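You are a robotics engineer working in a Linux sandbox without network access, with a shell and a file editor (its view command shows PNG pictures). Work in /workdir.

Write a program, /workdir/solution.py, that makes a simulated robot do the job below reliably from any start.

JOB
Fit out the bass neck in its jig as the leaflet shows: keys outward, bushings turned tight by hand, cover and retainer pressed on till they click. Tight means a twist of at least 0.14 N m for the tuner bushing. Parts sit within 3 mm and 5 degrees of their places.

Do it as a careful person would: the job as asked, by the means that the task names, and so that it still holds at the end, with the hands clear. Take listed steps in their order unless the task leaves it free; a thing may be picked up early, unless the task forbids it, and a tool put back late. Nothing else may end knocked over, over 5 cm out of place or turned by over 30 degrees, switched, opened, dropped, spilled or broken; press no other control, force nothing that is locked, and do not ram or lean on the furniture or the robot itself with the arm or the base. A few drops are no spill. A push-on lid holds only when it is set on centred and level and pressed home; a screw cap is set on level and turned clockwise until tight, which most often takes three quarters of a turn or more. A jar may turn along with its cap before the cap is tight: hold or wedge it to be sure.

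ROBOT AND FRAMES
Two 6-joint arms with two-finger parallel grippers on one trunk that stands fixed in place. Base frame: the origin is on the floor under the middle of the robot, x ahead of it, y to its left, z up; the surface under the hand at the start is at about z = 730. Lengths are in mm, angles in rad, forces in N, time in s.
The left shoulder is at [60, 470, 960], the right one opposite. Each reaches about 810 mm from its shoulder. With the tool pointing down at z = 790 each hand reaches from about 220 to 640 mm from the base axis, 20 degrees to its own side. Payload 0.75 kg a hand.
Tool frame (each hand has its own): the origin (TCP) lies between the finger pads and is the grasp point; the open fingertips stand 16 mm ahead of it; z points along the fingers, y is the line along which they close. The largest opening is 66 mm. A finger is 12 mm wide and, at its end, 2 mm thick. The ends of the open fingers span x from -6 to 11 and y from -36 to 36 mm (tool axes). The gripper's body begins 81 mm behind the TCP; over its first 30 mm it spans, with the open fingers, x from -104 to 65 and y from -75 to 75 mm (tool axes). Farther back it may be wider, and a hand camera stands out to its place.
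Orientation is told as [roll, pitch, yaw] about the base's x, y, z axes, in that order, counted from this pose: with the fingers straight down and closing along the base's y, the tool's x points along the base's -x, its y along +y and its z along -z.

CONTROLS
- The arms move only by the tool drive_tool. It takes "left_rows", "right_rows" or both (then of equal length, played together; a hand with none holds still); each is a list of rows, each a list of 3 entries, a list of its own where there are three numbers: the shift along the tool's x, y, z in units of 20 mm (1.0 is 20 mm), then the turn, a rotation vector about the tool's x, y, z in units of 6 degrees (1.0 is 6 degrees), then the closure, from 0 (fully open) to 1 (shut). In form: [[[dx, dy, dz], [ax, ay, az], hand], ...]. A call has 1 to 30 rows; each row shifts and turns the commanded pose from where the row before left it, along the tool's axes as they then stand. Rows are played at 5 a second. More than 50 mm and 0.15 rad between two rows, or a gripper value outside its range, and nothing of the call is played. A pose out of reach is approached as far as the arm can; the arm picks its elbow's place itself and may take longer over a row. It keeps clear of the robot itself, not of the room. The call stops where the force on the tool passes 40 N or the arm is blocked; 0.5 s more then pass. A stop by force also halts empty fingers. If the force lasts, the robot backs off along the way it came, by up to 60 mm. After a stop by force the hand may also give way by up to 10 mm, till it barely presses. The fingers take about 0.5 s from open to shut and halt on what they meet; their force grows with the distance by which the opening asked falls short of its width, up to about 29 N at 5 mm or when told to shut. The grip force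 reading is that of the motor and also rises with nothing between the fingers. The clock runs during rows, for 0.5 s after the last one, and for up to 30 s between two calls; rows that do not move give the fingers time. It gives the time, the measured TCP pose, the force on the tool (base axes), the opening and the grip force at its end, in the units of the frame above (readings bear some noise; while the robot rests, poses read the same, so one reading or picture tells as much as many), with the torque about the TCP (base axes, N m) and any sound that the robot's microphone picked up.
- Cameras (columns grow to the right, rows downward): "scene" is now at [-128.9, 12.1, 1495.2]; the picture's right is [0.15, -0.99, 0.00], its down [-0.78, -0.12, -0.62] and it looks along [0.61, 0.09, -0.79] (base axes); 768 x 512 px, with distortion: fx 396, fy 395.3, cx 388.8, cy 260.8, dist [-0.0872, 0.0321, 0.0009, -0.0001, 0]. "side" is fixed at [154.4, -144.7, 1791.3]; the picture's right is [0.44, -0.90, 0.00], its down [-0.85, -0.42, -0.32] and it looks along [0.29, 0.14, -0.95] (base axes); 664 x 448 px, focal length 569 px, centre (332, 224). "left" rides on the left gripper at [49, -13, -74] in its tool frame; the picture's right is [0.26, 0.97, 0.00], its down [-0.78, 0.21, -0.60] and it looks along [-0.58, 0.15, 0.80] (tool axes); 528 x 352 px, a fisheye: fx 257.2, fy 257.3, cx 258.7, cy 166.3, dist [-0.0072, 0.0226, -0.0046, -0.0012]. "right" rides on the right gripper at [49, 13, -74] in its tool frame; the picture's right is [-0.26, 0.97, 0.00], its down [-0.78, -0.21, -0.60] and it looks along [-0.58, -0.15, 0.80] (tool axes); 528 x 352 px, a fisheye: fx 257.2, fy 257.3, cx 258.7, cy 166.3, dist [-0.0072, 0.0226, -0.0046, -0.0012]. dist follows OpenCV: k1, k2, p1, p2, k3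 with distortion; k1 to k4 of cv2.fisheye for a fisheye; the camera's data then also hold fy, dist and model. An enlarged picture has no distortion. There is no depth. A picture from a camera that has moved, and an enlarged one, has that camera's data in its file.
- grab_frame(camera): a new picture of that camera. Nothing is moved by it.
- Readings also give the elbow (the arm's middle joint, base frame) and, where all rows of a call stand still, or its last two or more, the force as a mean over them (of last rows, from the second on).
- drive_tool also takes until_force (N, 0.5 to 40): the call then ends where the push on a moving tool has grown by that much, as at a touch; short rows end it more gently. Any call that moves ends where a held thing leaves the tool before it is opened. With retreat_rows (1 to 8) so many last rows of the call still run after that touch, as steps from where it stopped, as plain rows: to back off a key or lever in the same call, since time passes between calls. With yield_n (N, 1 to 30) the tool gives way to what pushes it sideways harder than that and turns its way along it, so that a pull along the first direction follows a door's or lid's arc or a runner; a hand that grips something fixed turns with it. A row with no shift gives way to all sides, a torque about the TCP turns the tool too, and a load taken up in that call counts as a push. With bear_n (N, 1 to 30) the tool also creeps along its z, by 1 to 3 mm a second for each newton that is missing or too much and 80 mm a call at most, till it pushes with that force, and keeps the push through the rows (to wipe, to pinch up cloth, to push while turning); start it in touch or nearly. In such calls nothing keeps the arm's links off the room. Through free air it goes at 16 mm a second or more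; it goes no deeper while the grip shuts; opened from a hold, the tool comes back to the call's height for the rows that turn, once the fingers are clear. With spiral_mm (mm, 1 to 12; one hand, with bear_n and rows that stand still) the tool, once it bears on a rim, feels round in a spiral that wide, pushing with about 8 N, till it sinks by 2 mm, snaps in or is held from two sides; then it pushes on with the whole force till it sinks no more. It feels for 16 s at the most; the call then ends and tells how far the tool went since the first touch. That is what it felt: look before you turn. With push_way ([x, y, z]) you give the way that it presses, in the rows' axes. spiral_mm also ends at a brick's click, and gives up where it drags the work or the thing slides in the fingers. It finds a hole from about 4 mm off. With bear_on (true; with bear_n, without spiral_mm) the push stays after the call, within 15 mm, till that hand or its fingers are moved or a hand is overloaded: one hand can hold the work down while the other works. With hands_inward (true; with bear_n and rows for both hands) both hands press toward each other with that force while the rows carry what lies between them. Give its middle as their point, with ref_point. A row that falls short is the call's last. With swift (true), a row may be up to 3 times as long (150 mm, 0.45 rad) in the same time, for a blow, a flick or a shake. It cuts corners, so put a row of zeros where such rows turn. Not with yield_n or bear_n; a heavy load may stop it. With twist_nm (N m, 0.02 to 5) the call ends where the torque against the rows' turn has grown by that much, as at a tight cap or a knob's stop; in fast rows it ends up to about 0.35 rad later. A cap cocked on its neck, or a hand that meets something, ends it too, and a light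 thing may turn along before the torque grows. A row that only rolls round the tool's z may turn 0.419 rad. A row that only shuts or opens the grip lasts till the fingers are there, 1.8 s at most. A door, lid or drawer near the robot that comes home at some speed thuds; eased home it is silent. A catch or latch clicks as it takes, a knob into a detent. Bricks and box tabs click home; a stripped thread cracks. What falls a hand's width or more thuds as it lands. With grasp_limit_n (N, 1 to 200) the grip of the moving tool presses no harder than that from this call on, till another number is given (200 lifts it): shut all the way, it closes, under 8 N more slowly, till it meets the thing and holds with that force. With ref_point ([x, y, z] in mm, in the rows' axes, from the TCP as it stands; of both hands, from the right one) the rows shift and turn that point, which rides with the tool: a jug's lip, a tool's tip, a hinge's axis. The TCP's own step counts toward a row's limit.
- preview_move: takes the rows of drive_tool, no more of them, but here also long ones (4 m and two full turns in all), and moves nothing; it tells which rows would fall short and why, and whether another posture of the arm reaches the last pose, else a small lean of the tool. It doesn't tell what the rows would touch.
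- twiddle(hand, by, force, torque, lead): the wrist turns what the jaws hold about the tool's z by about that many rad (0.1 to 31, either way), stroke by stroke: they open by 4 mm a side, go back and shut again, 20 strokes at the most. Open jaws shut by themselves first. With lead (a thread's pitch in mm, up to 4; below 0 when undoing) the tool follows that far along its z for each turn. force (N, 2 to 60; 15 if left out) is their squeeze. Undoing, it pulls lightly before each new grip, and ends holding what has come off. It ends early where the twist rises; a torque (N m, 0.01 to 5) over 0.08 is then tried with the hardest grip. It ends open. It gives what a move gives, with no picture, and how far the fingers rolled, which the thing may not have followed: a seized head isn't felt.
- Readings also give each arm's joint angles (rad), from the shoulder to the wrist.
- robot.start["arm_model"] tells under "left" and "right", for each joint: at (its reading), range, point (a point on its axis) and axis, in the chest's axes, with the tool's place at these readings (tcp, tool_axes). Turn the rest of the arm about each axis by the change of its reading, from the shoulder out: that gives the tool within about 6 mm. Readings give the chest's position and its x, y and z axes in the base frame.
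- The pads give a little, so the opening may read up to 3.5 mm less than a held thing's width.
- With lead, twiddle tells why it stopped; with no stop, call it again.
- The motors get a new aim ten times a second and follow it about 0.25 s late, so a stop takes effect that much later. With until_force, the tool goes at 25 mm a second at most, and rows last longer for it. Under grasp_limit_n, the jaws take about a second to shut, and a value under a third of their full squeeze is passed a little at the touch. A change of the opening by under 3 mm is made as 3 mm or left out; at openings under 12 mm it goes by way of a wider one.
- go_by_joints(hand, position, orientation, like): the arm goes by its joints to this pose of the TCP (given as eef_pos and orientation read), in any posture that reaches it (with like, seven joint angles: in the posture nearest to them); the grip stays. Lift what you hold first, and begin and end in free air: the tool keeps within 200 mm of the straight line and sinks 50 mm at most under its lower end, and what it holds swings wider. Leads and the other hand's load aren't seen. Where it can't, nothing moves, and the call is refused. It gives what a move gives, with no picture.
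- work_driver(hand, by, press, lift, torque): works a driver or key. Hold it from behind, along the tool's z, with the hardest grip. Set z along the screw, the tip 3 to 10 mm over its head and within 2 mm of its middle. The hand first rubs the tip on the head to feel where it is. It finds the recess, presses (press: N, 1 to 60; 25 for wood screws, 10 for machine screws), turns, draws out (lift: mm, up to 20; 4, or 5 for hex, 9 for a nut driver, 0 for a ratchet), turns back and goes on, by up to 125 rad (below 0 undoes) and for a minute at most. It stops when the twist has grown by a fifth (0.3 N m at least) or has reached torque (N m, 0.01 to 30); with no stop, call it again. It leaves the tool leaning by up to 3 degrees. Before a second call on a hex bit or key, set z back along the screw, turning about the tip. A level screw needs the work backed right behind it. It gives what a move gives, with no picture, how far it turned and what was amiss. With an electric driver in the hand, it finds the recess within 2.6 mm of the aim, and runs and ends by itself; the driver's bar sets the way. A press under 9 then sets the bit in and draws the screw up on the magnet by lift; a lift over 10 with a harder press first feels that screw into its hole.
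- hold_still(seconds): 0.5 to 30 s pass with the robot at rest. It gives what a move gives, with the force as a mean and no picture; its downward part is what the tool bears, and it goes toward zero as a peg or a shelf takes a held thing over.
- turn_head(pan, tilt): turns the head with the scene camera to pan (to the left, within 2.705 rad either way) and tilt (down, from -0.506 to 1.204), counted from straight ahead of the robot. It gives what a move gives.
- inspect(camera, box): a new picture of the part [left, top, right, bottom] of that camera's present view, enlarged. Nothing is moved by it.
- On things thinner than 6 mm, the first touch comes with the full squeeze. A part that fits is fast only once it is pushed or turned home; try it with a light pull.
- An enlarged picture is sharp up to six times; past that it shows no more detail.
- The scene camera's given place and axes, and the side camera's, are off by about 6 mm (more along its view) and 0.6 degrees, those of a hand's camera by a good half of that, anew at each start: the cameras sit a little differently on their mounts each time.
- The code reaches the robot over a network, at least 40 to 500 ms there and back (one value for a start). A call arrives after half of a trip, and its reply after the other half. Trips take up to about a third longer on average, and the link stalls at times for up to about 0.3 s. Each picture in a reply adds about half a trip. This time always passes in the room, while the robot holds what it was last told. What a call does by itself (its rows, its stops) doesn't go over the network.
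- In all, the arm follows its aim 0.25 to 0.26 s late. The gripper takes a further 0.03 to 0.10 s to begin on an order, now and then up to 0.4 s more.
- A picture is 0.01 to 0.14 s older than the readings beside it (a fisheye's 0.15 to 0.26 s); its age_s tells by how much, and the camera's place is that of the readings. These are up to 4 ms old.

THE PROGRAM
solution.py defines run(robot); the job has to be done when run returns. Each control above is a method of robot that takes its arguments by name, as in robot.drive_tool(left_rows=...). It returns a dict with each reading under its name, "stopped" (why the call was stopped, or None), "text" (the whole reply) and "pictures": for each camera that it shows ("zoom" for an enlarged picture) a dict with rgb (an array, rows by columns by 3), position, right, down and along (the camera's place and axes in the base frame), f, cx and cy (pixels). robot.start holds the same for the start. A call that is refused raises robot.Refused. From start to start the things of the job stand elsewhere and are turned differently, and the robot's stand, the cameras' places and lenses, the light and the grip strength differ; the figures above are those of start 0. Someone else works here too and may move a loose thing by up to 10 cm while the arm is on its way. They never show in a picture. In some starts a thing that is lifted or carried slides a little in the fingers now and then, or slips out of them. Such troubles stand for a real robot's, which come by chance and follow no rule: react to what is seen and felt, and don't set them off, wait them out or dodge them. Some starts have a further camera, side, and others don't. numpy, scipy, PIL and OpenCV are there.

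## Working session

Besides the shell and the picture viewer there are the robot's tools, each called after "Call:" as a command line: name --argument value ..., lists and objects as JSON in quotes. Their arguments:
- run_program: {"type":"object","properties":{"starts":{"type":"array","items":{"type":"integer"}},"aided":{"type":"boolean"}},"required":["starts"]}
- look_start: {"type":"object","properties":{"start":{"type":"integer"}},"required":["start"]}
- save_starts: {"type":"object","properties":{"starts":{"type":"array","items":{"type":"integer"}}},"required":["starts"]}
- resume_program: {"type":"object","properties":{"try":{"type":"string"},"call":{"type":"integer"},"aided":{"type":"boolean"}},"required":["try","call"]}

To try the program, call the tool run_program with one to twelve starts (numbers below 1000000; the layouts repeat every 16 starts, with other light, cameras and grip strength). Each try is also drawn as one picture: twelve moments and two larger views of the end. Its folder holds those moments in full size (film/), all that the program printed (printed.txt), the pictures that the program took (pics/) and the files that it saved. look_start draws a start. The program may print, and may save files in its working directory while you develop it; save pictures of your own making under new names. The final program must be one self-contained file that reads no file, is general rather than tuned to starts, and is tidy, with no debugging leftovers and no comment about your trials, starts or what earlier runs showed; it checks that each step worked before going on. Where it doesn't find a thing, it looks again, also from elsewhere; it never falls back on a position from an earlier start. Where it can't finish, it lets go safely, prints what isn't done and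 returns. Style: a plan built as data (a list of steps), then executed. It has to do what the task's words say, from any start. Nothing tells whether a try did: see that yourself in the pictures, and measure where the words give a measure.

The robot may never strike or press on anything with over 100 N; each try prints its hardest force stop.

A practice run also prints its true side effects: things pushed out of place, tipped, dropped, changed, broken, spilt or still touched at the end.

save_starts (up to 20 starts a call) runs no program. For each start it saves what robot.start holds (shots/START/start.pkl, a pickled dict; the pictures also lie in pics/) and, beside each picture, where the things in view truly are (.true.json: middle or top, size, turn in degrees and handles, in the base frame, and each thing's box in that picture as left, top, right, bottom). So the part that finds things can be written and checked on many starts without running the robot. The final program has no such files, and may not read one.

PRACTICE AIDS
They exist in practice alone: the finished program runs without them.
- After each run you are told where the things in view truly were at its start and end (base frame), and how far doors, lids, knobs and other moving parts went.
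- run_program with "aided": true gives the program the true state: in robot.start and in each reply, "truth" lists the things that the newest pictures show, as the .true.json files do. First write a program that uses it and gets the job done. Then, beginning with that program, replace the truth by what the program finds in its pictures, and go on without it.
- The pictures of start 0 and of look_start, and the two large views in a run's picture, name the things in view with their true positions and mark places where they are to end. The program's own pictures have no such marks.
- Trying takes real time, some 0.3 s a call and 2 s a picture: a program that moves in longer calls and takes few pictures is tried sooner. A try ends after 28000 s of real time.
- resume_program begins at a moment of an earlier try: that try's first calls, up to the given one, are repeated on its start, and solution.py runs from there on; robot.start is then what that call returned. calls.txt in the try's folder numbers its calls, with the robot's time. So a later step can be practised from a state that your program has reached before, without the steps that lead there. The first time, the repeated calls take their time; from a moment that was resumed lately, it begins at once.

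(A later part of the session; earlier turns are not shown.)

```bash
cd /workdir; cat src/h_cell.py; cat src/f_belief.py
```

```text
# ------------------------------------------------------------ the workplace

PARKING = {"left": tool_at((300, 600, 950), 0.3), "right": tool_at((300, -640, 950), -0.3)}
LANDMARKS = {"left": np.array([JIG_X - 60, 270, 20]), "right": np.array([JIG_X, -270, 16])}
# Ways to cross the table: at least so high, and drawn in so far toward the shoulder.
DETOURS = ((-50, 0), (70, 0), (100, 0), (100, 70), (140, 0), (140, 70), (140, 140), (200, 0), (200, 70), (200, 140), (280, 0), (280, 100))
# The least share of its edges by which a thing is recognised.
FAINTEST = {"neck": 0.55, "tuner": 0.34, "washer": 0.4, "bushing": 0.33, "nut": 0.4, "cover": 0.4, "retainer": 0.3}
LEEWAY = 3.5
ASTRAY = spread(2.2, 1.5, 0.2, 0.4)
STANCES = ((130, 0, 0), (100, 30, 10), (80, -60, 0), (70, -30, 40), (70, 60, 35), (70, 90, -10), (80, -90, 20))


def fingers_at(width, sort=""):
    """Each finger's shape with its pose in the tool's frame."""
    return [(SHAPES[sort + "finger"], at(0, width / 2, 0)), (SHAPES[sort + "thumb"], at(0, -width / 2, 0))]


def hand_at(width):
    return fingers_at(width, "padded ") + [(SHAPES["palm"], np.eye(4))]


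def backed(tool, height):
    """A tool's pose raised in the way that keeps a part midway between its fingers."""
    return shifted(tool, height * unit(Z - tool[:3, 1] * tool[2, 1]))


def room_between(one, T, two, U, cap):
    """About how far apart two shapes are at these poses, if less than cap."""
    if length(apply(T, one.middle) - apply(U, two.middle)) > one.radius + two.radius + cap:
        return cap
    relative = inv(U) @ T
    cap = two.clearance(apply(relative, one.corners), cap).min()
    return one.clearance(apply(inv(relative), two.corners), cap).min()


class Thing:
    """Something whose pose the belief holds: in the kit's frame, or in that of the hand that has it."""

    def __init__(self, kind, belief, T, cov):
        self.kind, self.shape, self.belief = kind, SHAPES[kind], belief
        self.fitted = self.sure = False
        self.put(T, cov)

    def put(self, T, cov, holder=None):
        self.holder = holder
        self.belief.set(self, T, cov)

    @property
    def T(self):
        return self.holder.tool @ self.belief[self] if self.holder else self.belief[self]

    @property
    def centre(self):
        return apply(self.T, self.shape.middle)


class Cell:
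    """The robot with what it knows of the kit."""

    def __init__(self, robot):
        self.robot, self.belief = robot, Belief()
        self.arms = {hand: Arm(robot, hand, self.belief) for hand in SIDE}
        self.kit = Thing("kit", self.belief, np.eye(4), spread(0.03, 0.03, 0.01, 0.01))
        self.things, self.kit_place, self.grips_tried = [self.kit], None, []

    @property
    def clicks(self):
        """How many parts have been heard to click in, and not to pop out again."""
        return sum(arm.clicks for arm in self.arms.values())

    def parts(self, kind, fitted=False):
        return [thing for thing in self.things if thing.kind == kind and thing.fitted == fitted]

    def room(self, tool, width, own=None, carried=False, cap=25.0):
        """How near a hand comes to anything but its own part, which it may be carrying."""
        movers = hand_at(width) + ([(own.shape, self.belief[own])] if carried else [])
        for thing in self.things:
            if thing is not own:
                T = thing.T
                for shape, place in movers:
                    cap = room_between(shape, tool @ place, thing.shape, T, cap)
        return cap

    def leeway(self, tool, width, part):
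        """The most room that the fingers can have on their way round a part, with the opening and the shift for it."""
        best, sideways = (-np.inf,), unit(np.cross(tool[:3, 1], Z))
        for aside, more in itertools.product((0, 1.5, -1.5), (20, 15, 10, 7)):
            opening = min(OPENING, width + more)
            room = self.room(shifted(backed(tool, 4), aside * sideways), opening, part, cap=LEEWAY) - 0.4 * abs(aside)
            best = max(best, (room, opening, aside * sideways), key=lambda option: option[0])
            if room >= LEEWAY:
                break
        return best

    def clearance(self, points, own, cap):
        """How far each of these points, which lie close together, is from all but one thing, if less than cap."""
        return np.min([thing.shape.clearance(apply(inv(thing.T), points), cap) for thing in self.things
                       if thing is not own and length(thing.centre - points[0]) < thing.shape.radius + 70], 0)

    def roomy(self, places, part):
        """The poses of those level places that have room for a part."""
        probes = np.vstack([ring(circle(r, n=16), h) for r in (1.0, 12.0, 24.0) for h in (8.0, 25.0)])
        return [at(*place) for place in places if self.clearance(probes + place, part, 8.0).min() > 6]

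    def travel(self, arm, T, step=45.0):
        """Take a hand to T by the lowest way that is clear, after the other has made room."""
        for other in self.arms.values():
            if other is not arm and not other.parked:
                self.park(other)
        self.cross(arm, T, step)
        arm.parked = False

    def park(self, arm):
        if self.kit_place is not None:
            self.cross(arm, arm.base @ PARKING[arm.hand])
        arm.jump(arm.base @ PARKING[arm.hand])
        arm.parked = True

    def park_both(self):
        for arm in self.arms.values():
            if not arm.parked:
                self.park(arm)

    def allow_drift(self, size):
        """The mat and what is fitted may have crept by about so many millimetres."""
        for arm in self.arms.values():
            self.belief.fade((arm.hand, "base"), 1.0, about(np.zeros(3), arm.base, np.array([1, 1, 0.1, 0, 0, 0.1]) * size))
        for thing in self.things:
            if thing.fitted:
                self.belief.fade(thing, 1.0, spread(0.15, 0.1, 0.02, 0.03))

    def cross(self, arm, T, step=45.0):
        def room(tool):
            return self.room(tool, arm.width, arm.held, bool(arm.held))

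        ends = [arm.tool, T]
        least = [room(end) - 1.0 for end in ends]
        rises = [next((h for h in range(0, 60, 8) if room(shifted(end, h * Z)) > 14), 60) for end in ends]
        near = length(gap(*ends) * (1, 1, 0, 100, 100, 100)) < 8
        best = (-np.inf, None)
        for level, pull in DETOURS:
            first, last = [arm.raised(end, max(rise * (not near), level - end[2, 3])) for end, rise in zip(ends, rises)]
            inner = [arm.raised(arm.place_of(first + share * (last - first)), 0.0, pull) for share in (0.25, 0.75) if pull]
            corners = [arm.q, first, *inner, last, arm.joints(T)]
            path = arm.paced(corners, 20.0)
            spare = elbow_room(arm.hand, path).min() - min(7, *elbow_room(arm.hand, path[[0, -1]]))
            for tool in map(arm.place_of, path):
                need = min([20.0] + [start + 0.15 * length(tool[:3, 3] - end[:3, 3]) for start, end in zip(least, ends)])
                spare = min(spare, room(tool) - need)
                if spare < best[0] + 0.5:
                    break
            else:
                best = (spare, corners)
            if spare >= 0:
                break
        arm.follow(arm.paced(best[1], step))
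        if not arm.synced:
            arm.jump(T)

    def easiest(self, arms, poses_for, fits):
        """The arm and pose that cost least, of those that pass a test; poses_for gives an arm's poses and costs."""
        options = []
        for arm in arms:
            poses, costs = poses_for(arm)
            options += [(cost, arm, T) for T, cost in zip(poses, costs + arm.strain(poses) + arm.parked) if cost < np.inf]
        for _, arm, T in sorted(options, key=lambda option: option[0]):
            if fits(T):
                return arm, T
        raise Trouble("a place is out of reach")

    def vantage(self, target, distance=60.0, swing=0.0, tilt=-10.0, arms=None, lowest=0.0):
        """An arm and a clear pose from which its camera looks at a point, if possible swung and tilted so."""
        def poses_for(arm):
            grid = np.array(list(itertools.product(range(-90, 91, 15), range(-30, 56, 5), (0, 30, 70))))
            poses = [tool_at(target, arm.heading(target) + a * DEG, b * DEG) @ at(20 + 0.4 * (distance + c), 0, -distance - c)
                     for a, b, c in grid]
            return np.array(poses), (((grid - (swing, tilt, 0)) / (30, 15, 25)) ** 2).sum(1)

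        return self.easiest(arms or self.arms.values(), poses_for,
                            lambda T: self.room(shifted(T, -lowest * Z), OPENING) > 18)

    def hand_view(self, arm, target, size):
        """A picture from a hand's camera: so many pixels round a target, enlarged, or with no size, all."""
        if size is None:
            reply = self.robot.grab_frame(camera=arm.hand)
        else:
            whole = View(self.robot.start["pictures"][arm.hand])
            whole.T = arm.tool @ self.belief[arm.hand, "mount"]
            middle = np.clip(whole.project(target), size / 2, whole.size - size / 2)
            box = np.r_[middle - size / 2, middle + size / 2].round().astype(int)
            reply = self.robot.inspect(camera=arm.hand, box=box.tolist())
        return self.placed(View(next(iter(reply["pictures"].values()))), arm)

    def placed(self, view, arm):
        nominal = chain(arm.hand, arm.q)[0] @ mount(arm.hand)
        view.arm, view.turn = arm, pose(nominal[:3, :3].T @ view.T[:3, :3])
        self.aim_view(view)
        return view

    def aim_view(self, view):
        """Give a hand's picture its best known pose and blank out the fingers."""
        arm = view.arm
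        view.T = arm.tool @ self.belief[arm.hand, "mount"] @ view.turn
        view.blind[:] = 0
        for shape, place in fingers_at(arm.width):
            for _, _, corners in shape.solids:
                view.blank(apply(arm.tool @ place, corners))

    def seen_slopes(self, view, thing):
        """How the place at which a view shows a thing depends on the entries of the belief."""
        arm, point = view.arm, thing.T[:3, 3]
        slopes = {thing: both(thing.holder.tool[:3, :3]) if thing.holder else np.eye(6),
                  (arm.hand, "mount"): -carry(view.eye, point) @ both(arm.tool[:3, :3])}
        for mover, sign in ((arm, -1), (thing.holder, 1)):
            for key, slope in (mover.slopes(point) if mover else {}).items():
                slopes[key] = slopes.get(key, 0) + sign * slope
        return slopes

    def measure(self, view, thing, least, slide=None, shape=None, slider=None):
        """Look for a thing where it is expected, and learn from it. If it fits badly there, look as far off
        as it, or another entry of the belief, may have slid."""
        slopes, prior, slider = self.seen_slopes(view, thing), thing.T, slider or thing
        cov = self.belief.doubt(slopes) + spread(0.03, 0.03, 0.01, 0.01)
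        others = [(other.shape, other.T) for other in self.things if other is not thing]
        fit = match(view, shape or thing.shape, prior, cov, others)
        if slide is not None and fit.score < 0.85 and (slider is thing or fit.span > 350):
            wider = cov + slopes[slider] @ slide @ slopes[slider].T
            other = match(view, thing.shape, prior, wider, others)
            if other.score > (max(least, fit.score + 0.07) if slider is thing else max(0.72, fit.score + 0.12)):
                fit, cov = other, wider
                self.belief.fade(slider, 1.0, slide)
        fit.found = fit.score > least and fit.span > 120
        if fit.found:
            ray, error = np.r_[fit.T[:3, 3] - view.eye, 0, 0, 0], 0.15 / thing.shape.radius
            trust = np.linalg.inv(np.eye(6) + fit.information @ (np.outer(ray, ray) + np.diag([0, 0, 0, 9, 9, 1])) * error ** 2)
            drive = (fit.information + np.linalg.inv(3 * cov)) @ gap(prior, fit.T)
            self.belief.learn(slopes, trust @ fit.information, trust @ drive)
            self.aim_view(view)
        return fit

    def bearings(self, arm, target, size=220, but=None):
        """Take a picture toward a point and learn from the fixed things in it where the hand is."""
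        view = self.hand_view(arm, target, size)
        doubt = ASTRAY
        for thing in self.things:
            near = thing.kind == "tuner" and thing.fitted and length((thing.T[:3, 3] - target)[:2]) < 20
            if (near or thing.kind in ("kit", "neck")) and thing is not but:
                fit = self.measure(view, thing, 0.55, None if near else doubt, slider=(arm.hand, "local"))
                doubt = None if fit.score > 0.75 and fit.span > 350 else doubt
        return view

    def look(self, arm, target, part, slide=None, size=220):
        """Whether a picture toward a point shows the part."""
        view = self.bearings(arm, target, size, part)
        return self.measure(view, part, FAINTEST[part.kind], slide).found

    def face(self, target, *stance, arms=None):
        """Take a hand to a vantage on a point."""
        arm, T = self.vantage(target, *stance, arms=arms)
        arm.closure = 0.0
        self.travel(arm, T)
        return arm

    def visit(self, target, *stance, arms=None, size=220):
        return self.bearings(self.face(target, *stance, arms=arms), target, size)

    def measure_fingers(self, arm):
        """Learn from the open fingers how the camera sits on the hand."""
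        shape = joined(fingers_at(arm.width))
        view = self.hand_view(arm, apply(arm.tool, (2, 0, 0)), 264)
        view.T, view.blind[:] = self.belief[arm.hand, "mount"] @ view.turn, 0
        slopes = {(arm.hand, "mount"): -carry(view.eye, np.zeros(3))}
        cov = self.belief.doubt(slopes)
        fit = max((refine([view], shape, at(*shift), np.eye(4), cov, blurs=(8.0, 4.0, 2.0, 1.0))
                   for shift in itertools.product((-3.5, 0, 3.5), repeat=3)), key=lambda fit: fit.score)
        self.belief.learn(slopes, fit.information, (fit.information + np.linalg.inv(cov)) @ gap(np.eye(4), fit.T))

    def orient(self, arm):
        """Learn an arm's errors by looking at the jig and the neck from many sides."""
        scene = joined([(thing.shape, thing.T) for thing in self.things if thing.kind in ("kit", "neck")])
        target, found = LANDMARKS[arm.hand], []
        arm.start_over(inv(self.kit_place))
        arm.grip(OPENING)
        self.measure_fingers(arm)
        for stance in STANCES:
            self.face(target, *stance, arms=[arm])
            view = self.hand_view(arm, target, None if sum(found) < 2 else 340)
            found.append(self.measure(view, self.kit, 0.55, shape=scene).found)
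            if found.count(False) > 2:
                raise Trouble(f"the {arm.hand} hand's camera does not make out the jig")
        arm.oriented = True
# -------------------------------------------------------------------- belief


class Belief:
    """Poses and errors, six numbers each, that are estimated together by a Kalman filter."""

    def __init__(self):
        self.values, self.slots, self.cov = {}, {}, np.zeros((0, 0))

    def __getitem__(self, key):
        return self.values[key]

    def set(self, key, value, cov):
        if key not in self.slots:
            self.slots[key] = slice(len(self.cov), len(self.cov) + 6)
            self.cov = np.pad(self.cov, (0, 6))
        self.values[key] = np.array(value, float)
        self.fade(key, 0.0, cov)

    def forget(self, key):
        gone = np.r_[self.slots.pop(key)]
        del self.values[key]
        self.cov = np.delete(np.delete(self.cov, gone, 0), gone, 1)
        self.slots = {key: slice(6 * k, 6 * k + 6) for k, key in enumerate(self.slots)}

    def fade(self, key, kept, cov):
        """Keep only a share of what is known about an entry, and add new doubt."""
        slot = self.slots[key]
        self.cov[slot] *= kept
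        self.cov[:, slot] *= kept
        self.cov[slot, slot] += cov

    def matrix(self, slopes):
        H = np.zeros((6, len(self.cov)))
        for key, slope in slopes.items():
            H[:, self.slots[key]] = slope
        return H

    def doubt(self, slopes):
        """The covariance of a twist that depends on the entries by these slopes."""
        H = self.matrix(slopes)
        return H @ self.cov @ H.T

    def learn(self, slopes, information, drive):
        H = self.matrix(slopes)
        gain = self.cov @ H.T @ np.linalg.inv(np.eye(6) + information @ H @ self.cov @ H.T)
        change = gain @ drive
        self.cov = self.cov - gain @ information @ H @ self.cov
        self.cov = (self.cov + self.cov.T) / 2
        for key, slot in self.slots.items():
            value = self.values[key]
            self.values[key] = nudged(value, change[slot]) if value.ndim == 2 else value + change[slot]
```

```bash
cd /workdir; cat src/g_arm.py; cat dev/pl.py; grep -n "bushing" src/e_parts.py
```

```text
# ---------------------------------------------------------------------- arms

STIFFNESS = np.array([205.0, 205.0, 205.0, 150.0, 150.0, 150.0]) * 1000
OPENING, REACH = 66.0, 597.0
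LOCAL_DOUBT = spread(0.25, 0.25, 0.08, 0.08)


class Trouble(Exception):
    """A step did not go as planned; lost is a part that is not where it was thought to be."""

    def __init__(self, message, lost=None):
        super().__init__(message)
        self.lost = lost


def droop(hand, q):
    """How far the aim has to lead each joint to hold it, and how much more to move it."""
    T, axes, origins = chain(hand, q)
    weight = np.zeros(6)
    for mass, centre, n in ((0.8, origins[1:3].mean(0), 2), (0.9, origins[2:4].mean(0), 3),
                            (0.9, apply(T, (-8, 0, -115)), 6)):
        weight[:n] += (np.cross(centre - origins[:n], (0, 0, -9.81e-3 * mass)) * axes[:n]).sum(1)
    sag = np.array([0, -3, 0, 0, 0, 0]) - np.array([0, 2.65, 1.5, 6, 6, 0]) * weight
    friction = np.array([2.2, 10 + 1.2 * abs(weight[1]), 4.5, 2.5, 2.5, 2.5])
    return sag / 1000, friction / 1000


class Arm:
    """One arm. Poses are true ones in the kit's frame; aim is the robot's commanded pose.
    Balks are the joint angles at which the robot would not go on."""

    def __init__(self, robot, hand, belief):
        self.robot, self.hand, self.belief = robot, hand, belief
        self.aim = tool_reading(robot.start, hand)
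        self.q = joints_for(hand, self.aim)[0]
        self.trim = np.zeros(6)
        self.load = np.zeros(6)
        self.closure = self.phase = 0.0
        self.held, self.clicks, self.balks = None, 0, []
        self.parked = self.synced = False
        self.start_over(np.eye(4))
        self.read(robot.start)

    def read(self, reply):
        before, self.reply = self.q, reply
        self.q = joints_for(self.hand, tool_reading(reply, self.hand))[0]
        self.width = reply[self.hand + "_gripper_width"]
        self.force = np.array(reply.get(self.hand + "_mean force", reply[self.hand + "_ft_force"]))
        self.moment = np.array(reply[self.hand + "_moment"])
        for sound in re.findall(r"snap|click|pop", "".join(re.findall("heard.*", reply.get("text", "")))):
            self.clicks += -1 if sound == "pop" else 1
        kept = np.exp(-length(self.q - before) / 0.8)
        self.trim *= kept
        self.belief.values[self.hand, "local"] *= kept
        self.belief.fade((self.hand, "local"), kept, (1 - kept ** 2) * LOCAL_DOUBT)

    def start_over(self, base):
        """Take a rough pose of the robot's base; it and the arm's errors are yet to be learnt."""
        hand, A = self.hand, carry(apply(base, shoulder(self.hand)), base[:3, 3])
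        self.belief.set((hand, "base"), base, A @ spread(9, 8, 0.15, 0.7) @ A.T)
        self.belief.set((hand, "joints"), np.zeros(6), np.diag([0.018, 0.008, 0.008, 0.055, 0.05, 0.05]) ** 2)
        self.belief.set((hand, "mount"), mount(hand), spread(3.5, 3.5, 0.45, 0.45))
        self.belief.set((hand, "local"), np.zeros(6), LOCAL_DOUBT)
        self.oriented = False

    @property
    def base(self):
        return self.belief[self.hand, "base"]

    def heading(self, point):
        out = point - apply(self.base, shoulder(self.hand))
        return np.arctan2(out[1], out[0])

    def place_of(self, q):
        T = self.base @ chain(self.hand, q + self.belief[self.hand, "joints"])[0]
        return nudged(T, self.belief[self.hand, "local"])

    @property
    def tool(self):
        return self.place_of(self.q)

    def joints(self, T):
        """The joint readings at which the tool is truly at T."""
        q, stretch = joints_for(self.hand, inv(self.base) @ nudged(T, -self.belief[self.hand, "local"]))
        if stretch > REACH + 8:
            raise Trouble("a place is out of reach")
        return q - self.belief[self.hand, "joints"]

    def strain(self, T):
        """How awkward these tool poses are for the arm: 0 for easy, inf for out of reach."""
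        q, stretch = joints_for(self.hand, inv(self.base) @ T)
        q = q - self.belief[self.hand, "joints"]
        slack, room = np.minimum(q - JOINT_LOW, JOINT_HIGH - q).min(-1), elbow_room(self.hand, q)
        cost = (np.maximum(0, 0.25 / (1 - (stretch / 606) ** 2) - 0.55) + (np.maximum(0, 0.35 - slack) / 0.35) ** 2
                + (np.maximum(0, 35 - room) / 17) ** 2 + 0.03 * q[..., 5] ** 2
                + (0.05 + (np.maximum(0, 0.6 - q[..., 4]) / 0.2) ** 2) * q[..., 3] ** 2
                + sum(3 * np.exp(-((q - balk) ** 2).sum(-1) / 0.3 ** 2) for balk in self.balks))
        return np.where((stretch < REACH - 2) & (slack > 0) & (room > 8), cost, np.inf)

    def slopes(self, point):
        """How the tool's twist about a point depends on the entries of the belief."""
        base, hand = self.base, self.hand
        by_joints = jacobian(hand, self.q + self.belief[hand, "joints"], apply(inv(base), point))
        return {(hand, "base"): carry(base[:3, 3], point), (hand, "joints"): both(base[:3, :3]) @ by_joints,
                (hand, "local"): carry(self.tool[:3, 3], point)}

    def lead(self, q, way, wrench=0.0):
        """The aim that takes the joints to q from the given sides, exerting a wrench at the tool."""
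        sag, friction = droop(self.hand, q)
        J = both(self.base[:3, :3]) @ jacobian(self.hand, q, chain(self.hand, q)[0][:3, 3])
        return chain(self.hand, q + sag + way * friction + self.trim + J.T @ (self.load + wrench) / STIFFNESS)[0]

    def rows_to(self, aims):
        rows = []
        for aim in aims:
            step = inv(self.aim) @ aim
            shift, turn = step[:3, 3], rotvec(step[:3, :3])
            n = int(max(length(shift) / 49, length(turn) / 0.148)) + 1
            rows += [[(rot(-turn * k / n) @ shift / n / 20).tolist(), (turn / n / (6 * DEG)).tolist(), self.closure]
                     for k in range(n)]
            self.aim = aim
        return rows

    def play(self, aims, **options):
        """Play the rows through these aims; True if a stop that was asked for ended them."""
        rows = self.rows_to(aims)
        for k in range(0, len(rows), 30):
            self.read(self.robot.drive_tool(**{self.hand + "_rows": rows[k:k + 30]}, **options))
            why = self.reply["stopped"] or next((key for key in self.reply if "out of reach" in key), None)
            if why:
                self.aim, self.synced = tool_reading(self.reply, self.hand), False
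                if "out of reach" in why:
                    self.balks.append(self.q)
                if "asked" not in why:
                    raise Trouble(why)
                self.aim = shifted(chain(self.hand, self.q + droop(self.hand, self.q)[0])[0], -3 * Z)
                return True
        return False

    def follow(self, path, wrench=0.0, width=None, **options):
        """Go through these joint angles, one a row, and ease the joints.
        With a width, the fingers are set to it first, and the wrench ends with the path."""
        ways = np.clip(np.diff([self.q, *path], axis=0) / 0.001, -1, 1)
        aims = [self.lead(q, way, wrench) for q, way in zip(path, ways)]
        if width is not None:
            self.closure, wrench = float(np.clip(1 - width / OPENING, 0, 1)), 0.0
            aims.insert(0, self.aim)
        return self.play(aims + [aims[-1], self.lead(path[-1], 0.0, wrench)], **options)

    def line(self, T, step, start=None):
        """The joint angles along a straight move, with so many millimetres to a row."""
        start = self.tool if start is None else start
        twist = gap(start, T)
        n = int(max(length(twist[:3]) / step, length(twist[3:]) / min(0.12, step / 150))) + 1
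        return [self.joints(nudged(start, k / n * twist)) for k in range(1, n + 1)]

    def raised(self, T, height, pull=0.0):
        """The joint angles for T lifted by a height and drawn in by a pull, or more where the arm is too short."""
        T = shifted(T, height * Z)
        out = apply(T, -HAND * Z) - apply(self.base, shoulder(self.hand))
        pull = max(pull, (length(out) - REACH + 10) * (height > 0))
        q = self.joints(shifted(T, -unit(out) * pull))
        return np.clip(q, JOINT_LOW, JOINT_HIGH) if height > 0 or pull else q

    def paced(self, corners, step):
        """Joint angles, one a row, along a way through these, with a gentle start and end."""
        dense = np.vstack([np.linspace(a, b, 8, endpoint=False) for a, b in zip(corners, corners[1:])] + [corners[-1]])
        poses = [chain(self.hand, q)[0] for q in dense]
        rows = np.cumsum([0] + [max(length(twist[:3]) / step, length(twist[3:]) / min(0.135, step / 200)) + 1e-6
                                for twist in map(gap, poses, poses[1:])])
        counts = np.arange(1, int(rows[-1]) + 4)
        marks = np.cumsum(np.minimum(2.6, np.minimum(counts, counts[::-1])))
        return np.array([np.interp(marks / marks[-1] * rows[-1], rows, angles) for angles in dense.T]).T

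    def move(self, T, step=15.0, **options):
        """Go straight to T, aiming a little past it in height because the joints stop short."""
        past = np.clip((T[2, 3] - self.tool[2, 3]) / 8, -1.0, 1.0)
        self.follow(self.line(shifted(T, past * Z), step), **options)

    def settle(self, T, tolerance=0.7, tries=5, point=(0, 0, 0)):
        """Get a point of the tool to its place at T, by short runs from above that unstick the joints."""
        q = self.joints(T)
        inward = unit((apply(self.base, shoulder(self.hand)) - T[:3, 3]) * (1, 1, 0))
        inward *= 1 if elbow_room(self.hand, q) > 20 else -1
        back = self.joints(shifted(T, 5 * inward + 4 * np.cross(Z, inward) + 8 * Z))
        for n in range(tries + 1):
            miss = apply(T, point) - apply(self.tool, point)
            if n == tries or (length(miss * (1, 1, 0.5)) < tolerance and length(gap(self.tool, T)[3:]) < 0.02):
                return length(miss[:2])
            self.follow([back + (q - back) * share for share in (0, 0.35, 0.7, 1)])
            self.trim += np.clip(q - self.q, -0.01, 0.01) / (n + 1.7)

    def stir(self, T, radius, wrench):
        """Spiral out from T and back in the level plane while exerting a wrench."""
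        self.phase += 2.4
        shares = (0.4, 0.6, 0.8, 1, 1, 1, 0.8, 0.6, 0.4, 0.2, 0)
        self.follow([self.joints(shifted(T, radius * share * rz(self.phase + 1.3 * k) @ X))
                     for k, share in enumerate(shares)], wrench)

    def wiggle(self, T, radius, wrench):
        """Go to and fro across T in the level plane, on ever new lines, while exerting a wrench."""
        self.phase += 0.7
        tips = [radius * rz(self.phase + 2.75 * k) @ X for k in range(7)] + [np.zeros(3)]
        self.follow([self.joints(shifted(T, tip)) for tip in np.repeat(tips, 2, 0)], wrench)

    def grip(self, width, force=200):
        """Open or close the fingers where the arm stands."""
        self.closure = float(np.clip(1 - width / OPENING, 0, 1))
        self.play([self.aim] * (3 if width else 5), grasp_limit_n=force)

    def jump(self, T):
        """Go by the joints to T, which also makes the commanded pose known exactly."""
        aim = self.lead(self.joints(T), 0.0)
        angles = Rotation.from_matrix(aim[:3, :3] @ DOWN).as_euler("xyz")
        self.read(self.robot.go_by_joints(hand=self.hand, position=aim[:3, 3].tolist(), orientation=angles.tolist()))
        self.aim, self.synced = aim, True
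# offline planning of random fallen parts: pl.py KIND N [seed]
exec(open('/workdir/dev/off.py').read())
print_=print; print=lambda *a,**k: None if str(a[0]).startswith(('[',' ','plan')) else print_(*a,**k)
def chain_of(f,part,goals):
    s=''
    for _ in range(7):
        j=Planner(f,part).plan(goals)
        if j is None: return s+f' !FAIL{part.T[:3,3].round()}{part.T[2,:3].round(1)}'
        sl=[round(angle_between((T@j.grip)[:3,2],-Z)/DEG) for T in (part.T,j.goal)]
        s+=f' {j.arm.hand[0].upper()}{sl[0]}>{sl[1]}:{max(joints_for(j.arm.hand,inv(j.arm.base)@T@j.grip)[1] for T in (part.T,j.goal))/10:.0f}c{j.pinch.cost}'+'~'*int(j.poor)
        T=j.goal; tilt=angle_between(T[:3,2],Z)/DEG; s+=f'({tilt:.0f})'
        if j.final: return s
        if 1<tilt<26: T=at(T[0,3],T[1,3],foot_of(part.shape,T)[2],yaw_of(T))
        if part.kind=="nut" and 100<tilt<130: T=T@rx(0)[[0,1,2]].T if 0 else at(T[0,3],T[1,3],foot_of(part.shape,T)[2],yaw_of(T))@resting(part.shape,Y*np.sign(T[2,1]))
        if part.kind=="cover" and 95<tilt<110: T=at(T[0,3],T[1,3],foot_of(part.shape,T)[2])@(lambda U:at(0,0,0,np.arctan2(T[1,1],T[0,1])-np.arctan2(U[1,1],U[0,1]))@U)(resting(part.shape,(np.sign(T[2,0]),.16,0)))
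        part.put(T,np.eye(6)*.01)
    return s+' !LOOP'
def goals_of(f,kind):
    return dict(tuner=lambda:f.vacant('tuner',POCKETS),nut=lambda:[NECK_HOME@at(0,NUT_Y,SLOT_Z,a) for a in (0,np.pi)],cover=lambda:[NECK_HOME@at(0,COVER_Y,HEAD_Z-TAB_Z)],retainer=lambda:[NECK_HOME@at(*RETAINER_XY,HEAD_Z-PIN_Z)],
      washer=lambda:f.posts('washer',FACE_Z,[0]),bushing=lambda:f.posts('bushing',FACE_Z+WASHER_Z-TUBE_Z,TURNS[:4]))[kind]()
if __name__=='__main__' and len(sys.argv)>2:
    kind=sys.argv[1]; rng=np.random.default_rng(int(sys.argv[3]) if len(sys.argv)>3 else 0)
    for n in range(int(sys.argv[2])):
        L=rng.integers(16); f,_=restore(Proxy(R()),f'/workdir/dev/state_L{L}.pkl')
        if kind!='tuner':
            f.forget(f.parts('tuner')); f.neck.put(NECK_HOME,np.eye(6)*.01)
            for g in POCKETS: t=Thing('tuner',f.belief,g,np.eye(6)); t.fitted=True; f.things.append(t)
        if not f.parts(kind): continue
        part=f.parts(kind)[0]; up=KINDS[kind].lies[int(os.environ.get('U',rng.integers(len(KINDS[kind].lies))))]
        for k in range(500):
            x,y=(rng.uniform(30,260),rng.uniform(-200,200)) if kind=='tuner' else (rng.uniform(-50,250),rng.uniform(-440,-60))
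            T=None
            for z in (0,POCKET_Z,PLATE_Z):
                U=at(x,y,z,rng.uniform(0,7))@resting(part.shape,up); P=apply(U,part.shape.corners); low=P[P[:,2]<z+.3]
                if f.clearance(P+.4*Z,part,2.).min()>0 and f.clearance(low-Z,part,2.).max()<0 and not covered(P)&(kind!='tuner'): T=U
            if T is not None: break
        part.put(T,np.eye(6)*.01); t0=time.time(); s=f'L{L} {T[:3,3].round()} up{np.round(up,1)} yaw{yaw_of(T)/DEG:.0f}'
        print(s,chain_of(f,part,goals_of(f,kind)),f'{time.time()-t0:.0f}s',flush=True)
17:HOLDERS = {"washer": [T[:2, 3] for T in WASHER_PEGS], "bushing": BUSHING_PEGS, "nut": [NUT_TRAY],
102:def bushing_shape():
153:          "bushing": bushing_shape(), "nut": nut_shape(), "cover": cover_shape(), "retainer": retainer_shape(),
```

```bash
cd /workdir; cat src/e_parts.py; cat dev/id2.py dev/idt.py dev/off.py | head -80
```

```text
# --------------------------------------------------------------------- parts
# The kit's frame has its origin on the mat under the middle of the neck as it is delivered,
# y along the neck toward its heel and x toward the jig.

TABLE_X, TABLE_Z = -82.0, -10.0
MAT = (-64.0, 457.0, -488.0, 348.0)
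JIG_X, POCKET_Z, PLATE_Z, NECK_Z = 145.85, 12.0, 16.3, 27.0
HEAD_Z, SLOT_Z, BOARD_Z, NECK_BALANCE = 15.2, 21.7, 27.0, 22.0
FACE_Z = NECK_Z + HEAD_Z
HOLES = [(23.0, -200.3), (23.0, -252.3), (23.0, -304.3), (-23.0, -238.3), (-23.0, -290.3)]
NUT_Y, COVER_Y, RETAINER_XY = -123.0, -162.2, (-13.0, -200.3)
POST_TOP, WASHER_Z, TUBE_Z, HEX_Z, TAB_Z, PIN_Z = 51.5, 2.0, 10.5, 16.8, 6.5, 8.7
PEG_Z, PEG_TOP = 8.0, 11.2
WASHER_PEGS = [at(72.0, 6.0 + 56 * k, PEG_Z) for k in range(5)]
BUSHING_PEGS = [(64.0, -392.2), (108.0, -448.2), (152.0, -392.2), (196.0, -448.2), (240.0, -392.2)]
NUT_TRAY, COVER_FRAME, RETAINER_BLOCK = (-8.0, -392.2), (-16.0, -448.2), (42.0, -448.2)
HOLDERS = {"washer": [T[:2, 3] for T in WASHER_PEGS], "bushing": BUSHING_PEGS, "nut": [NUT_TRAY],
           "cover": [COVER_FRAME], "retainer": [RETAINER_BLOCK]}
HOLLOWS = {"tuner": [(JIG_X + x, y) for x, y in HOLES], "nut": [NUT_TRAY], "cover": [COVER_FRAME, (JIG_X, COVER_Y)],
           "retainer": [RETAINER_BLOCK, (JIG_X + RETAINER_XY[0], RETAINER_XY[1])]}
LEAFLET = np.vstack([ring(rectangle(266, 455, -436, -6), 0), ring(rectangle(418, 455, -436, -6), 268)])
LABEL = np.array([(JIG_X - 37.6, y, z) for y in (31, 106) for z in (2, 10)])
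UNSEEN = (0, 0, 0)


def around(centre, half_x, half_y, radius=0.0):
    return rectangle(centre[0] - half_x, centre[0] + half_x, centre[1] - half_y, centre[1] + half_y, radius)


def hexagon(across):
    a = np.arange(6) * np.pi / 3
    return across / np.sqrt(3) * np.c_[np.cos(a), np.sin(a)]


def kit_shape():
    """The mat with its holders, the jig and the leaflet."""
    shape = Shape(2.5)
    shape.prism(rectangle(TABLE_X, 700, -1000, 900), TABLE_Z - 40, TABLE_Z, UNSEEN)
    shape.prism(rectangle(*MAT), TABLE_Z, 0, (0, 0, 0.3))
    shape.prism(rectangle(JIG_X - 37.6, JIG_X + 37.6, -188, 325, 6), 0, POCKET_Z, (0, 0, 0.4))
    shape.prism(rectangle(JIG_X - 45.9, JIG_X + 45.9, -330.2, -178.3, 6), 0, PLATE_Z, (0, 0, 1), 1)
    for x, y in HOLES:
        shape.mark(around((JIG_X + x, y - np.sign(x) * 2.5), 13.35, 15.85), PLATE_Z, bright=-1)
    shape.prism(rectangle(JIG_X - 32, JIG_X + 32, 270.3, 314.9), POCKET_Z, NECK_Z, (0.5, 0.5, 1))
    wall = np.array([[31.2, POCKET_Z], [38.1, POCKET_Z], [38.1, 40.4], [34.5, 40.4], [31.2, 36.4]])
    for s, ends in ((1, (312.2, 273.2)), (-1, (273.2, 312.2))):
        shape.loft(*[np.c_[JIG_X + s * wall[:, 0], np.full(5, y), wall[:, 1]] for y in ends])
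    shape.prism(around(NUT_TRAY, 28.4, 8.95, 2), 0, 4.4, (0, 0, 1), 1)
    shape.prism(around(COVER_FRAME, 7, 13.5, 1), 0, 9.3, UNSEEN)
    shape.prism(around(RETAINER_BLOCK, 6.95, 6.95, 2), 0, 9.3, (0, 0, 1), 1)
    for x, y in BUSHING_PEGS:
        shape.prism(circle(4.1, x, y, 12), 0, 7.9, (0, 0.5, 1), 1)
    for x, y in (T[:2, 3] for T in WASHER_PEGS):
        shape.prism(circle(7.2, x, y, 12), 0, PEG_Z, UNSEEN).prism(circle(5.05, x, y, 12), PEG_Z, PEG_TOP, (0, 0, 1), 1)
    return shape.loft(*np.split(LEAFLET, 2), UNSEEN).done()


def neck_half_width(y):
    return 22.4 + 8.0 * (y + 119.9) / 449.2


def neck_shape():
    shape = Shape(2.5)
    tip = rounded([[-41.7, -310.5], [41.7, -331], [41.7, -179], [-41.7, -205.3]], 6)[:10]
    outline = np.vstack([tip, [[41.7, -179], [22.6, -145.3], [-22.6, -145.3], [-41.7, -205.3]]])
    shape.prism(outline, 0, HEAD_Z, (0, 0, 1))
    for x, y in HOLES:
        shape.mark(circle(7.33, x, y), HEAD_Z, bright=-1)
    shape.mark(circle(2.3, *RETAINER_XY, 12), HEAD_Z, bright=-1).mark(around((0, COVER_Y), 3.8, 9.35), HEAD_Z, bright=-1)
    shape.loft(ring(rectangle(-22.6, 22.6, -145.3, -126.1), HEAD_Z), ring(rectangle(-22.5, 22.5, -129, -126.1), 25), UNSEEN)
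    shape.prism(rectangle(-22.5, 22.5, -145.3, -119.9), 0, HEAD_Z, UNSEEN)
    shape.prism(rectangle(-22.5, 22.5, -126.1, -119.9), HEAD_Z, SLOT_Z, UNSEEN)
    shape.prism(np.array([[-22.3, -119.9], [22.3, -119.9], [30.3, 329.3], [-30.3, 329.3]]), 0, BOARD_Z, (0, 0, 0.4))
    for y in -120.1 + 635.4 * (1 - 2 ** (-np.arange(1, 22) / 12)):
        w = neck_half_width(y) - 1.5
        for s in (1, -1):
            shape.line((-w, y + 1.05 * s, BOARD_Z + 0.7), (w, y + 1.05 * s, BOARD_Z + 0.7), Z, Z, weight=0.4, bright=-s)
    return shape.done()


def tuner_shape():
    """Its origin is under the post; the key points along x."""
    def shaft(radius, x0, x1):
        return [np.c_[np.full(12, x), circle(radius, -11.4, 9, 12)] for x in (x0, x1)]

    key = np.array([[31.8, -6.6], [47, -15.1], [55.5, -12.1], [55.5, 12.1], [47, 15.1], [31.8, 6.6]]) - (0, 11.4)
    shape = Shape(1.5)
    shape.prism(circle(12.9, n=32), 0, 15, (0.3, 0.3, 1)).prism(rectangle(-12.8, 12.8, -17.9, -5.2, 2.5), 0, 15, (0.3, 0.3, 1))
    shape.prism(circle(6.8), 15, 18.7, (0.3, 0, 0.5)).prism(circle(4.6), 18.7, 40, (0, 1, 0))
    shape.prism(circle(3.6), 40, 47, UNSEEN).prism(circle(4.7), 47, 50.5, (0, 1, 0.5))
    shape.loft(ring(circle(4.7), 50.5), ring(circle(3.6), POST_TOP), (0, 0, 1))
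    shape.loft(*shaft(4.2, 12, 16.7), (0, 0.5, 0.3)).loft(*shaft(2.5, 16.7, 33), (0, 0.5, 0))
    return shape.prism(rounded(key, 3), 6.5, 11.4, (0.2, 0, 1)).done()


def washer_shape():
    shape = Shape(1.0).prism(circle(10.75, n=32), 0, 1.5, (0.3, 0, 0.5))
    shape.loft(ring(circle(10.75, n=32), 1.5), ring(circle(10.25, n=32), WASHER_Z), (0, 0, 1))
    return shape.mark(circle(6.3), WASHER_Z).mark(circle(6.3), 0, face=-Z).done()


def bushing_shape():
    shape = Shape(1.0).prism(circle(5.9), 0, TUBE_Z, (0.5, 0.5, 0)).prism(hexagon(18.9), TUBE_Z, HEX_Z, (0.5, 0.3, 1))
    shape.prism(circle(9.3), HEX_Z, 17.4, (0, 0, 1))
    return shape.mark(circle(5.0), 17.4).mark(circle(5.0), 0, face=-Z).done()


def nut_shape():
    shape = Shape(1.0).prism(around((0, 0), 22.5, 2.5), 0, 9, (0.5, 0.5, 1))
    for x, side in itertools.product(np.arange(-2, 3) * 9.0, (1, -1)):
        shape.line((x + 0.7 * side, -2.5, 9), (x + 0.7 * side, 2.5, 9), Z, Z)
    return shape.done()


def cover_shape():
    """Its wide end points along y."""
    def outline(less):
        narrow, wide, half = 5.85 - less, 10.8 - less, 15.4 - less
        return rounded([[-narrow, -half], [narrow, -half], [wide, half], [-wide, half]], 2.5 - less)

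    shape = Shape(1.0).prism(around((0, 0), 2.8, 8.4), 0, TAB_Z, (0.5, 0.5, 0))
    shape.prism(outline(0), TAB_Z, 9.7, (1, 0, 0.3))
    return shape.loft(ring(outline(0), 9.7), ring(outline(0.6), 10.3), (0, 0, 0.7)).done()


def retainer_shape():
    shape = Shape(1.0).loft(ring(circle(1.2, n=12), 0.2), ring(circle(2.0, n=12), 1.0), (0.5, 0.5, 0))
    shape.prism(circle(2.0, n=12), 1.0, PIN_Z, (0, 1, 0)).prism(circle(4.6, n=16), PIN_Z, 11.4, (0.4, 0.5, 0))
    shape.prism(circle(8.0), 11.4, 17.2, (1, 1, 0.5))
    return shape.loft(ring(circle(8.0), 17.2), ring(circle(7.0), 18.4), (0, 0, 0.6)).done()


def finger_shape(side, padded=False):
    """One finger in the tool's frame, with the hand shut: as it looks, or padded as far as it touches things."""
    def section(x0, x1, y0, y1, z):
        return ring(rectangle(x0, x1, *sorted((side * y0, side * y1))), z)

    root, tip = section(-21.7, 19.3, 5.5, 27, -40), section(-1.5, 8.9, 0, 0.7, 16)
    sections = [root, section(-3.5, 10.5, 0.15, 2.4, 14.3), tip] if padded else [root, tip]
    shape = Shape(1.5)
    for lower, upper in zip(sections, sections[1:]):
        shape.loft(lower, upper, (0, 1, 1))
    return shape.loft(section(-29, 27, 7, 30, -81), section(-29, 27, 5.5, 27, -40), UNSEEN).done()


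def palm_shape():
    """The gripper's body and its camera in the tool's frame, with some room round them."""
    shape = Shape(12).prism(rectangle(-108, 69, -79, 79), -200, -77)
    return shape.prism(rectangle(30, 72, -36, 36), -77, -63).done()


SHAPES = {"kit": kit_shape(), "neck": neck_shape(), "tuner": tuner_shape(), "washer": washer_shape(),
          "bushing": bushing_shape(), "nut": nut_shape(), "cover": cover_shape(), "retainer": retainer_shape(),
          "finger": finger_shape(1), "thumb": finger_shape(-1), "palm": palm_shape(),
          "padded finger": finger_shape(1, True), "padded thumb": finger_shape(-1, True)}
exec(open('/workdir/dev/lib.py').read())
cases=[('056_start408',948,'bushing',(0,98,0)),('056_start408',986,'bushing',(1,105,0)),('056_start407',400,'washer',(72,62,8)),('056_start407',682,'washer',(74,61,8)),
('056_start403',839,'cover',(-44,-471,0)),('056_start403',845,'cover',(-44,-469,0)),('056_start403',851,'cover',(-44,-469,0)),('056_start409',886,'cover',(150,-233,42)),('056_start409',898,'cover',(150,-233,42))]
_cred=credible
def credible(one,views,known,least):
    r=_cred(one,views,known,least)
    traces=[Trace(v,one.shape,match(v,one.shape,one.T,spread(1.5,1.5,.3,.3)*(one.shape.radius/35)**2,known).T,known) for v in views]
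    out.append((one.score,f'   {one.kind} {one.T[:3,3].round(1)} {one.T[2,:3].round(2)} foot {one.foot[2]:.1f} lvl {one.level} s {one.score:.2f} w {one.worth:.0f} per {[round(rate([t])[0],2) for t in traces if len(t.uv)]} {r}')); return r
for run,c,kind,foot in cases[int(sys.argv[1])::2]:
    vs=[v for v in saved_all(run,c-4,c)][-2:]; out=[]
    known=[(SHAPES[k],T) for k,T,sure,f in vs[0].things if sure or k not in LOOSE]
    for v in vs: explain(v,known)
    t0=time.time(); s=identified(vs,np.array(foot,float),kind,[],known)
    print(run,c,kind,'->',[(o.T[:3,3].round(1),o.T[2,:3].round(2)) for o in s[:1]],f'{time.time()-t0:.0f}s')
    for _,l in sorted(out,reverse=True)[:6]: print(l)
# offline re-identification of all two-view examinations of some runs: idt.py GLOB part(0/1)
exec(open('/workdir/dev/lib.py').read())
keep=[];seenk=set()
for run in sorted(glob.glob('/workdir/runs/'+sys.argv[1])):
    for m in re.finditer(r"\[(\d+)\] examine (\w+) \[(.*?)\] -> (.*?) calls (\d+) cpu (\S+)",open(run+'/log.txt').read()):
        foot=np.array(m[3].split(),float); k=(run,m[2],tuple((foot[:2]//25).astype(int)))
        if float(m[6])>4.5 and k not in seenk and not ('216' in run and int(m[1])>330): keep.append((os.path.basename(run),int(m[1]),m[2],foot,re.sub(r'array|\s+','',m[4])[:62]))
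        seenk.add(k)
print(len(keep))
for run,c,kind,foot,old in keep[int(sys.argv[2])::2]:
    vs=[v for v in saved_all(run,c-3,c)][-2:]
    if len(vs)<2: continue
    known=[(SHAPES[k],T) for k,T,sure,f in vs[0].things if sure or k not in LOOSE]
    for v in vs: explain(v,known)
    t0=time.time(); s=identified(vs,foot,kind,[k for k in LOOSE if k!=kind],known)
    print(run[9:],c,kind,foot,'old',old,' NEW',*[f'{o.kind} {o.T[:3,3].round(1)} {o.T[2,:3].round(2)} {o.score:.2f} w{o.worth:.0f}' for o in s[:1]],flush=True)
exec(open('/workdir/dev/lib.py').read()); exec(open('/workdir/dev/harness.py').read())
print=builtins.print
class R: start=dict(t=0); Refused=None
def state(p): return restore(Proxy(R()),glob.glob('/workdir/runs/'+p)[0])
```

```bash
cd /workdir; grep -n "Could not\|!!" runs/061_start*/log.txt | cut -c1-170; cat dev/lf dev/lg dev/ov
```

```text
runs/061_start432/log.txt:152:Could not set tuner 4 in its pocket, key outward: a tuner is not where it was seen.
runs/061_start432/log.txt:153:!!   at call 214
runs/061_start432/log.txt:375:Could not put washer 4 on its post: stopped in row 6 (right hand): the held thing left the tool; the commanded pose is now the measured one.
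runs/061_start432/log.txt:376:!!   at call 511
runs/061_start436/log.txt:53:Could not set tuner 1 in its pocket, key outward: stopped in row 6 (right hand): the held thing left the tool; the commanded pose is now the 
runs/061_start436/log.txt:54:!!   at call 96
runs/061_start436/log.txt:353:Could not put washer 3 on its post: stopped in row 1 (right hand): the held thing left the tool; the commanded pose is now the measured one.
runs/061_start436/log.txt:354:!!   at call 496
runs/061_start436/log.txt:445:Could not put washer 5 on its post: stopped in row 12 (right hand): the held thing left the tool; the commanded pose is now the measured one
runs/061_start436/log.txt:446:!!   at call 615
runs/061_start437/log.txt:37:Could not set tuner 1 in its pocket, key outward: the fingers did not close on the tuner.
runs/061_start437/log.txt:38:!!   at call 74
runs/061_start437/log.txt:740:Could not press the cover on: the cover is not in its hole.
runs/061_start437/log.txt:741:!!   at call 909
runs/061_start437/log.txt:763:Could not press the cover on: the fingers do not get round the cover.
runs/061_start437/log.txt:764:!!   at call 933
runs/061_start438/log.txt:728:Could not set the nut in its slot: a nut is not where it was seen.
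runs/061_start438/log.txt:729:!!   at call 851
runs/061_start440/log.txt:303:Could not put washer 5 on its post: a washer is not where it was seen.
runs/061_start440/log.txt:304:!!   at call 383
runs/061_start440/log.txt:704:Could not turn bushing 5 tight: the fingers do not get round the bushing.
runs/061_start440/log.txt:705:!!   at call 868
runs/061_start440/log.txt:785:Could not turn bushing 5 tight: stopped in row 6 (left hand): the force on the tool passed its limit at 40 N (the readings are from after th
runs/061_start440/log.txt:786:!!   at call 968
runs/061_start440/log.txt:808:Could not turn bushing 5 tight: the fingers do not get round the bushing.
runs/061_start440/log.txt:809:!!   at call 988
runs/061_start440/log.txt:831:Could not turn bushing 5 tight: the fingers do not get round the bushing.
runs/061_start440/log.txt:832:!!   at call 1011
runs/061_start440/log.txt:926:Could not turn bushing 5 tight: the fingers do not get round the bushing.
runs/061_start440/log.txt:927:!!   at call 1123
runs/061_start440/log.txt:982:Could not turn bushing 5 tight: the fingers do not get round the bushing.
runs/061_start440/log.txt:983:!!   at call 1189
runs/061_start440/log.txt:986:!! gave up at step 17 call 1191
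runs/061_start441/log.txt:162:Could not set tuner 5 in its pocket, key outward: stopped in row 6 (left hand): the held thing left the tool; the commanded pose is now the 
runs/061_start441/log.txt:163:!!   at call 222
runs/061_start444/log.txt:122:Could not set tuner 3 in its pocket, key outward: stopped in row 10 (left hand): the held thing left the tool; the commanded pose is now the
runs/061_start444/log.txt:123:!!   at call 175
runs/061_start444/log.txt:398:Could not put washer 4 on its post: stopped in row 3 (right hand): the held thing left the tool; the commanded pose is now the measured one.
runs/061_start444/log.txt:399:!!   at call 540
runs/061_start444/log.txt:418:Could not put washer 4 on its post: stopped in row 9 (right hand): the held thing left the tool; the commanded pose is now the measured one.
runs/061_start444/log.txt:419:!!   at call 567
runs/061_start444/log.txt:603:Could not turn bushing 2 tight: a bushing does not pass its washer.
runs/061_start444/log.txt:604:!!   at call 781
runs/061_start444/log.txt:876:Could not turn bushing 5 tight: the fingers do not get round the bushing.
runs/061_start444/log.txt:877:!!   at call 1094
runs/061_start444/log.txt:932:Could not turn bushing 5 tight: the fingers do not get round the bushing.
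runs/061_start444/log.txt:933:!!   at call 1155
runs/061_start444/log.txt:1057:Could not turn bushing 5 tight: the fingers do not get round the bushing.
runs/061_start444/log.txt:1058:!!   at call 1303
runs/061_start444/log.txt:1071:Could not turn bushing 5 tight: a bushing is not where it was seen.
runs/061_start444/log.txt:1072:!!   at call 1316
runs/061_start447/log.txt:462:Could not turn bushing 3 tight: a bushing does not pass its washer.
runs/061_start447/log.txt:463:!!   at call 561
runs/061_start447/log.txt:713:Could not set the nut in its slot: the nut does not sit right.
runs/061_start447/log.txt:714:!!   at call 825
#!/bin/bash
cd /workdir; dev/lg $1 $2 $3 | grep -vE "settle|\] move|^ *\[[0-9]+\] look [lr]( kit:[^ ]*)?( neck:[^ ]*( d\[[^]]*\])?)? *$" | sed "s/'up', //; s/\[(//; s/ cpu.*//; s/, /,/g" | cut -c1-${4:-170}
#!/usr/bin/env python
# lg RUN a b [regex to drop]: log lines between two calls
import sys,re,glob
a,b=int(sys.argv[2]),int(sys.argv[3]); drop=sys.argv[4] if len(sys.argv)>4 else '^$'; n=0
for l in open(sorted(glob.glob("/workdir/runs/"+sys.argv[1]+"*"))[0]+'/log.txt'):
    m=re.match(r'\s*\[(\d+)\]',l) or re.search(r'call (\d+)',l)
    if m: n=int(m[1])
    if a<=n<=b and not re.search(drop,l) and 'checkpoint' not in l: print(re.sub(r'\s+',' ',l).replace('[ ','[').replace(' ]',']').replace('array','').strip()[:170])
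#!/usr/bin/env python
# ov RUN [first last [cols [size]]] or ov RUN n1,n2,n3 : montage of overlays -> /tmp/a.png
import sys,glob,cv2,re
exec(open('/workdir/dev/plot.py').read())
d=sorted(glob.glob("/workdir/runs/"+sys.argv[1]+"*"))[0]; fs=sorted(glob.glob(d+'/ov_*.jpg')); num=lambda f:int(re.findall(r'ov_(\d+)',f)[0]); a=sys.argv[2:]
if a and ',' in a[0]: want=[int(x) for x in a[0].split(',') if x]; fs=[f for f in fs if num(f) in want]; a=[0,0]+a[1:]
elif a: fs=[f for f in fs if int(a[0])<=num(f)<=int(a[1])]
cols=int(a[2]) if len(a)>2 else 4; size=int(a[3]) if len(a)>3 else 400
ims=[cv2.imread(f) for f in fs[:24]]; ims=[cv2.resize(i,None,fx=size/i.shape[1],fy=size/i.shape[1],interpolation=cv2.INTER_AREA) for i in ims]
grid(ims,min(cols,len(ims)),'/tmp/a.png'); print([num(f) for f in fs])
```

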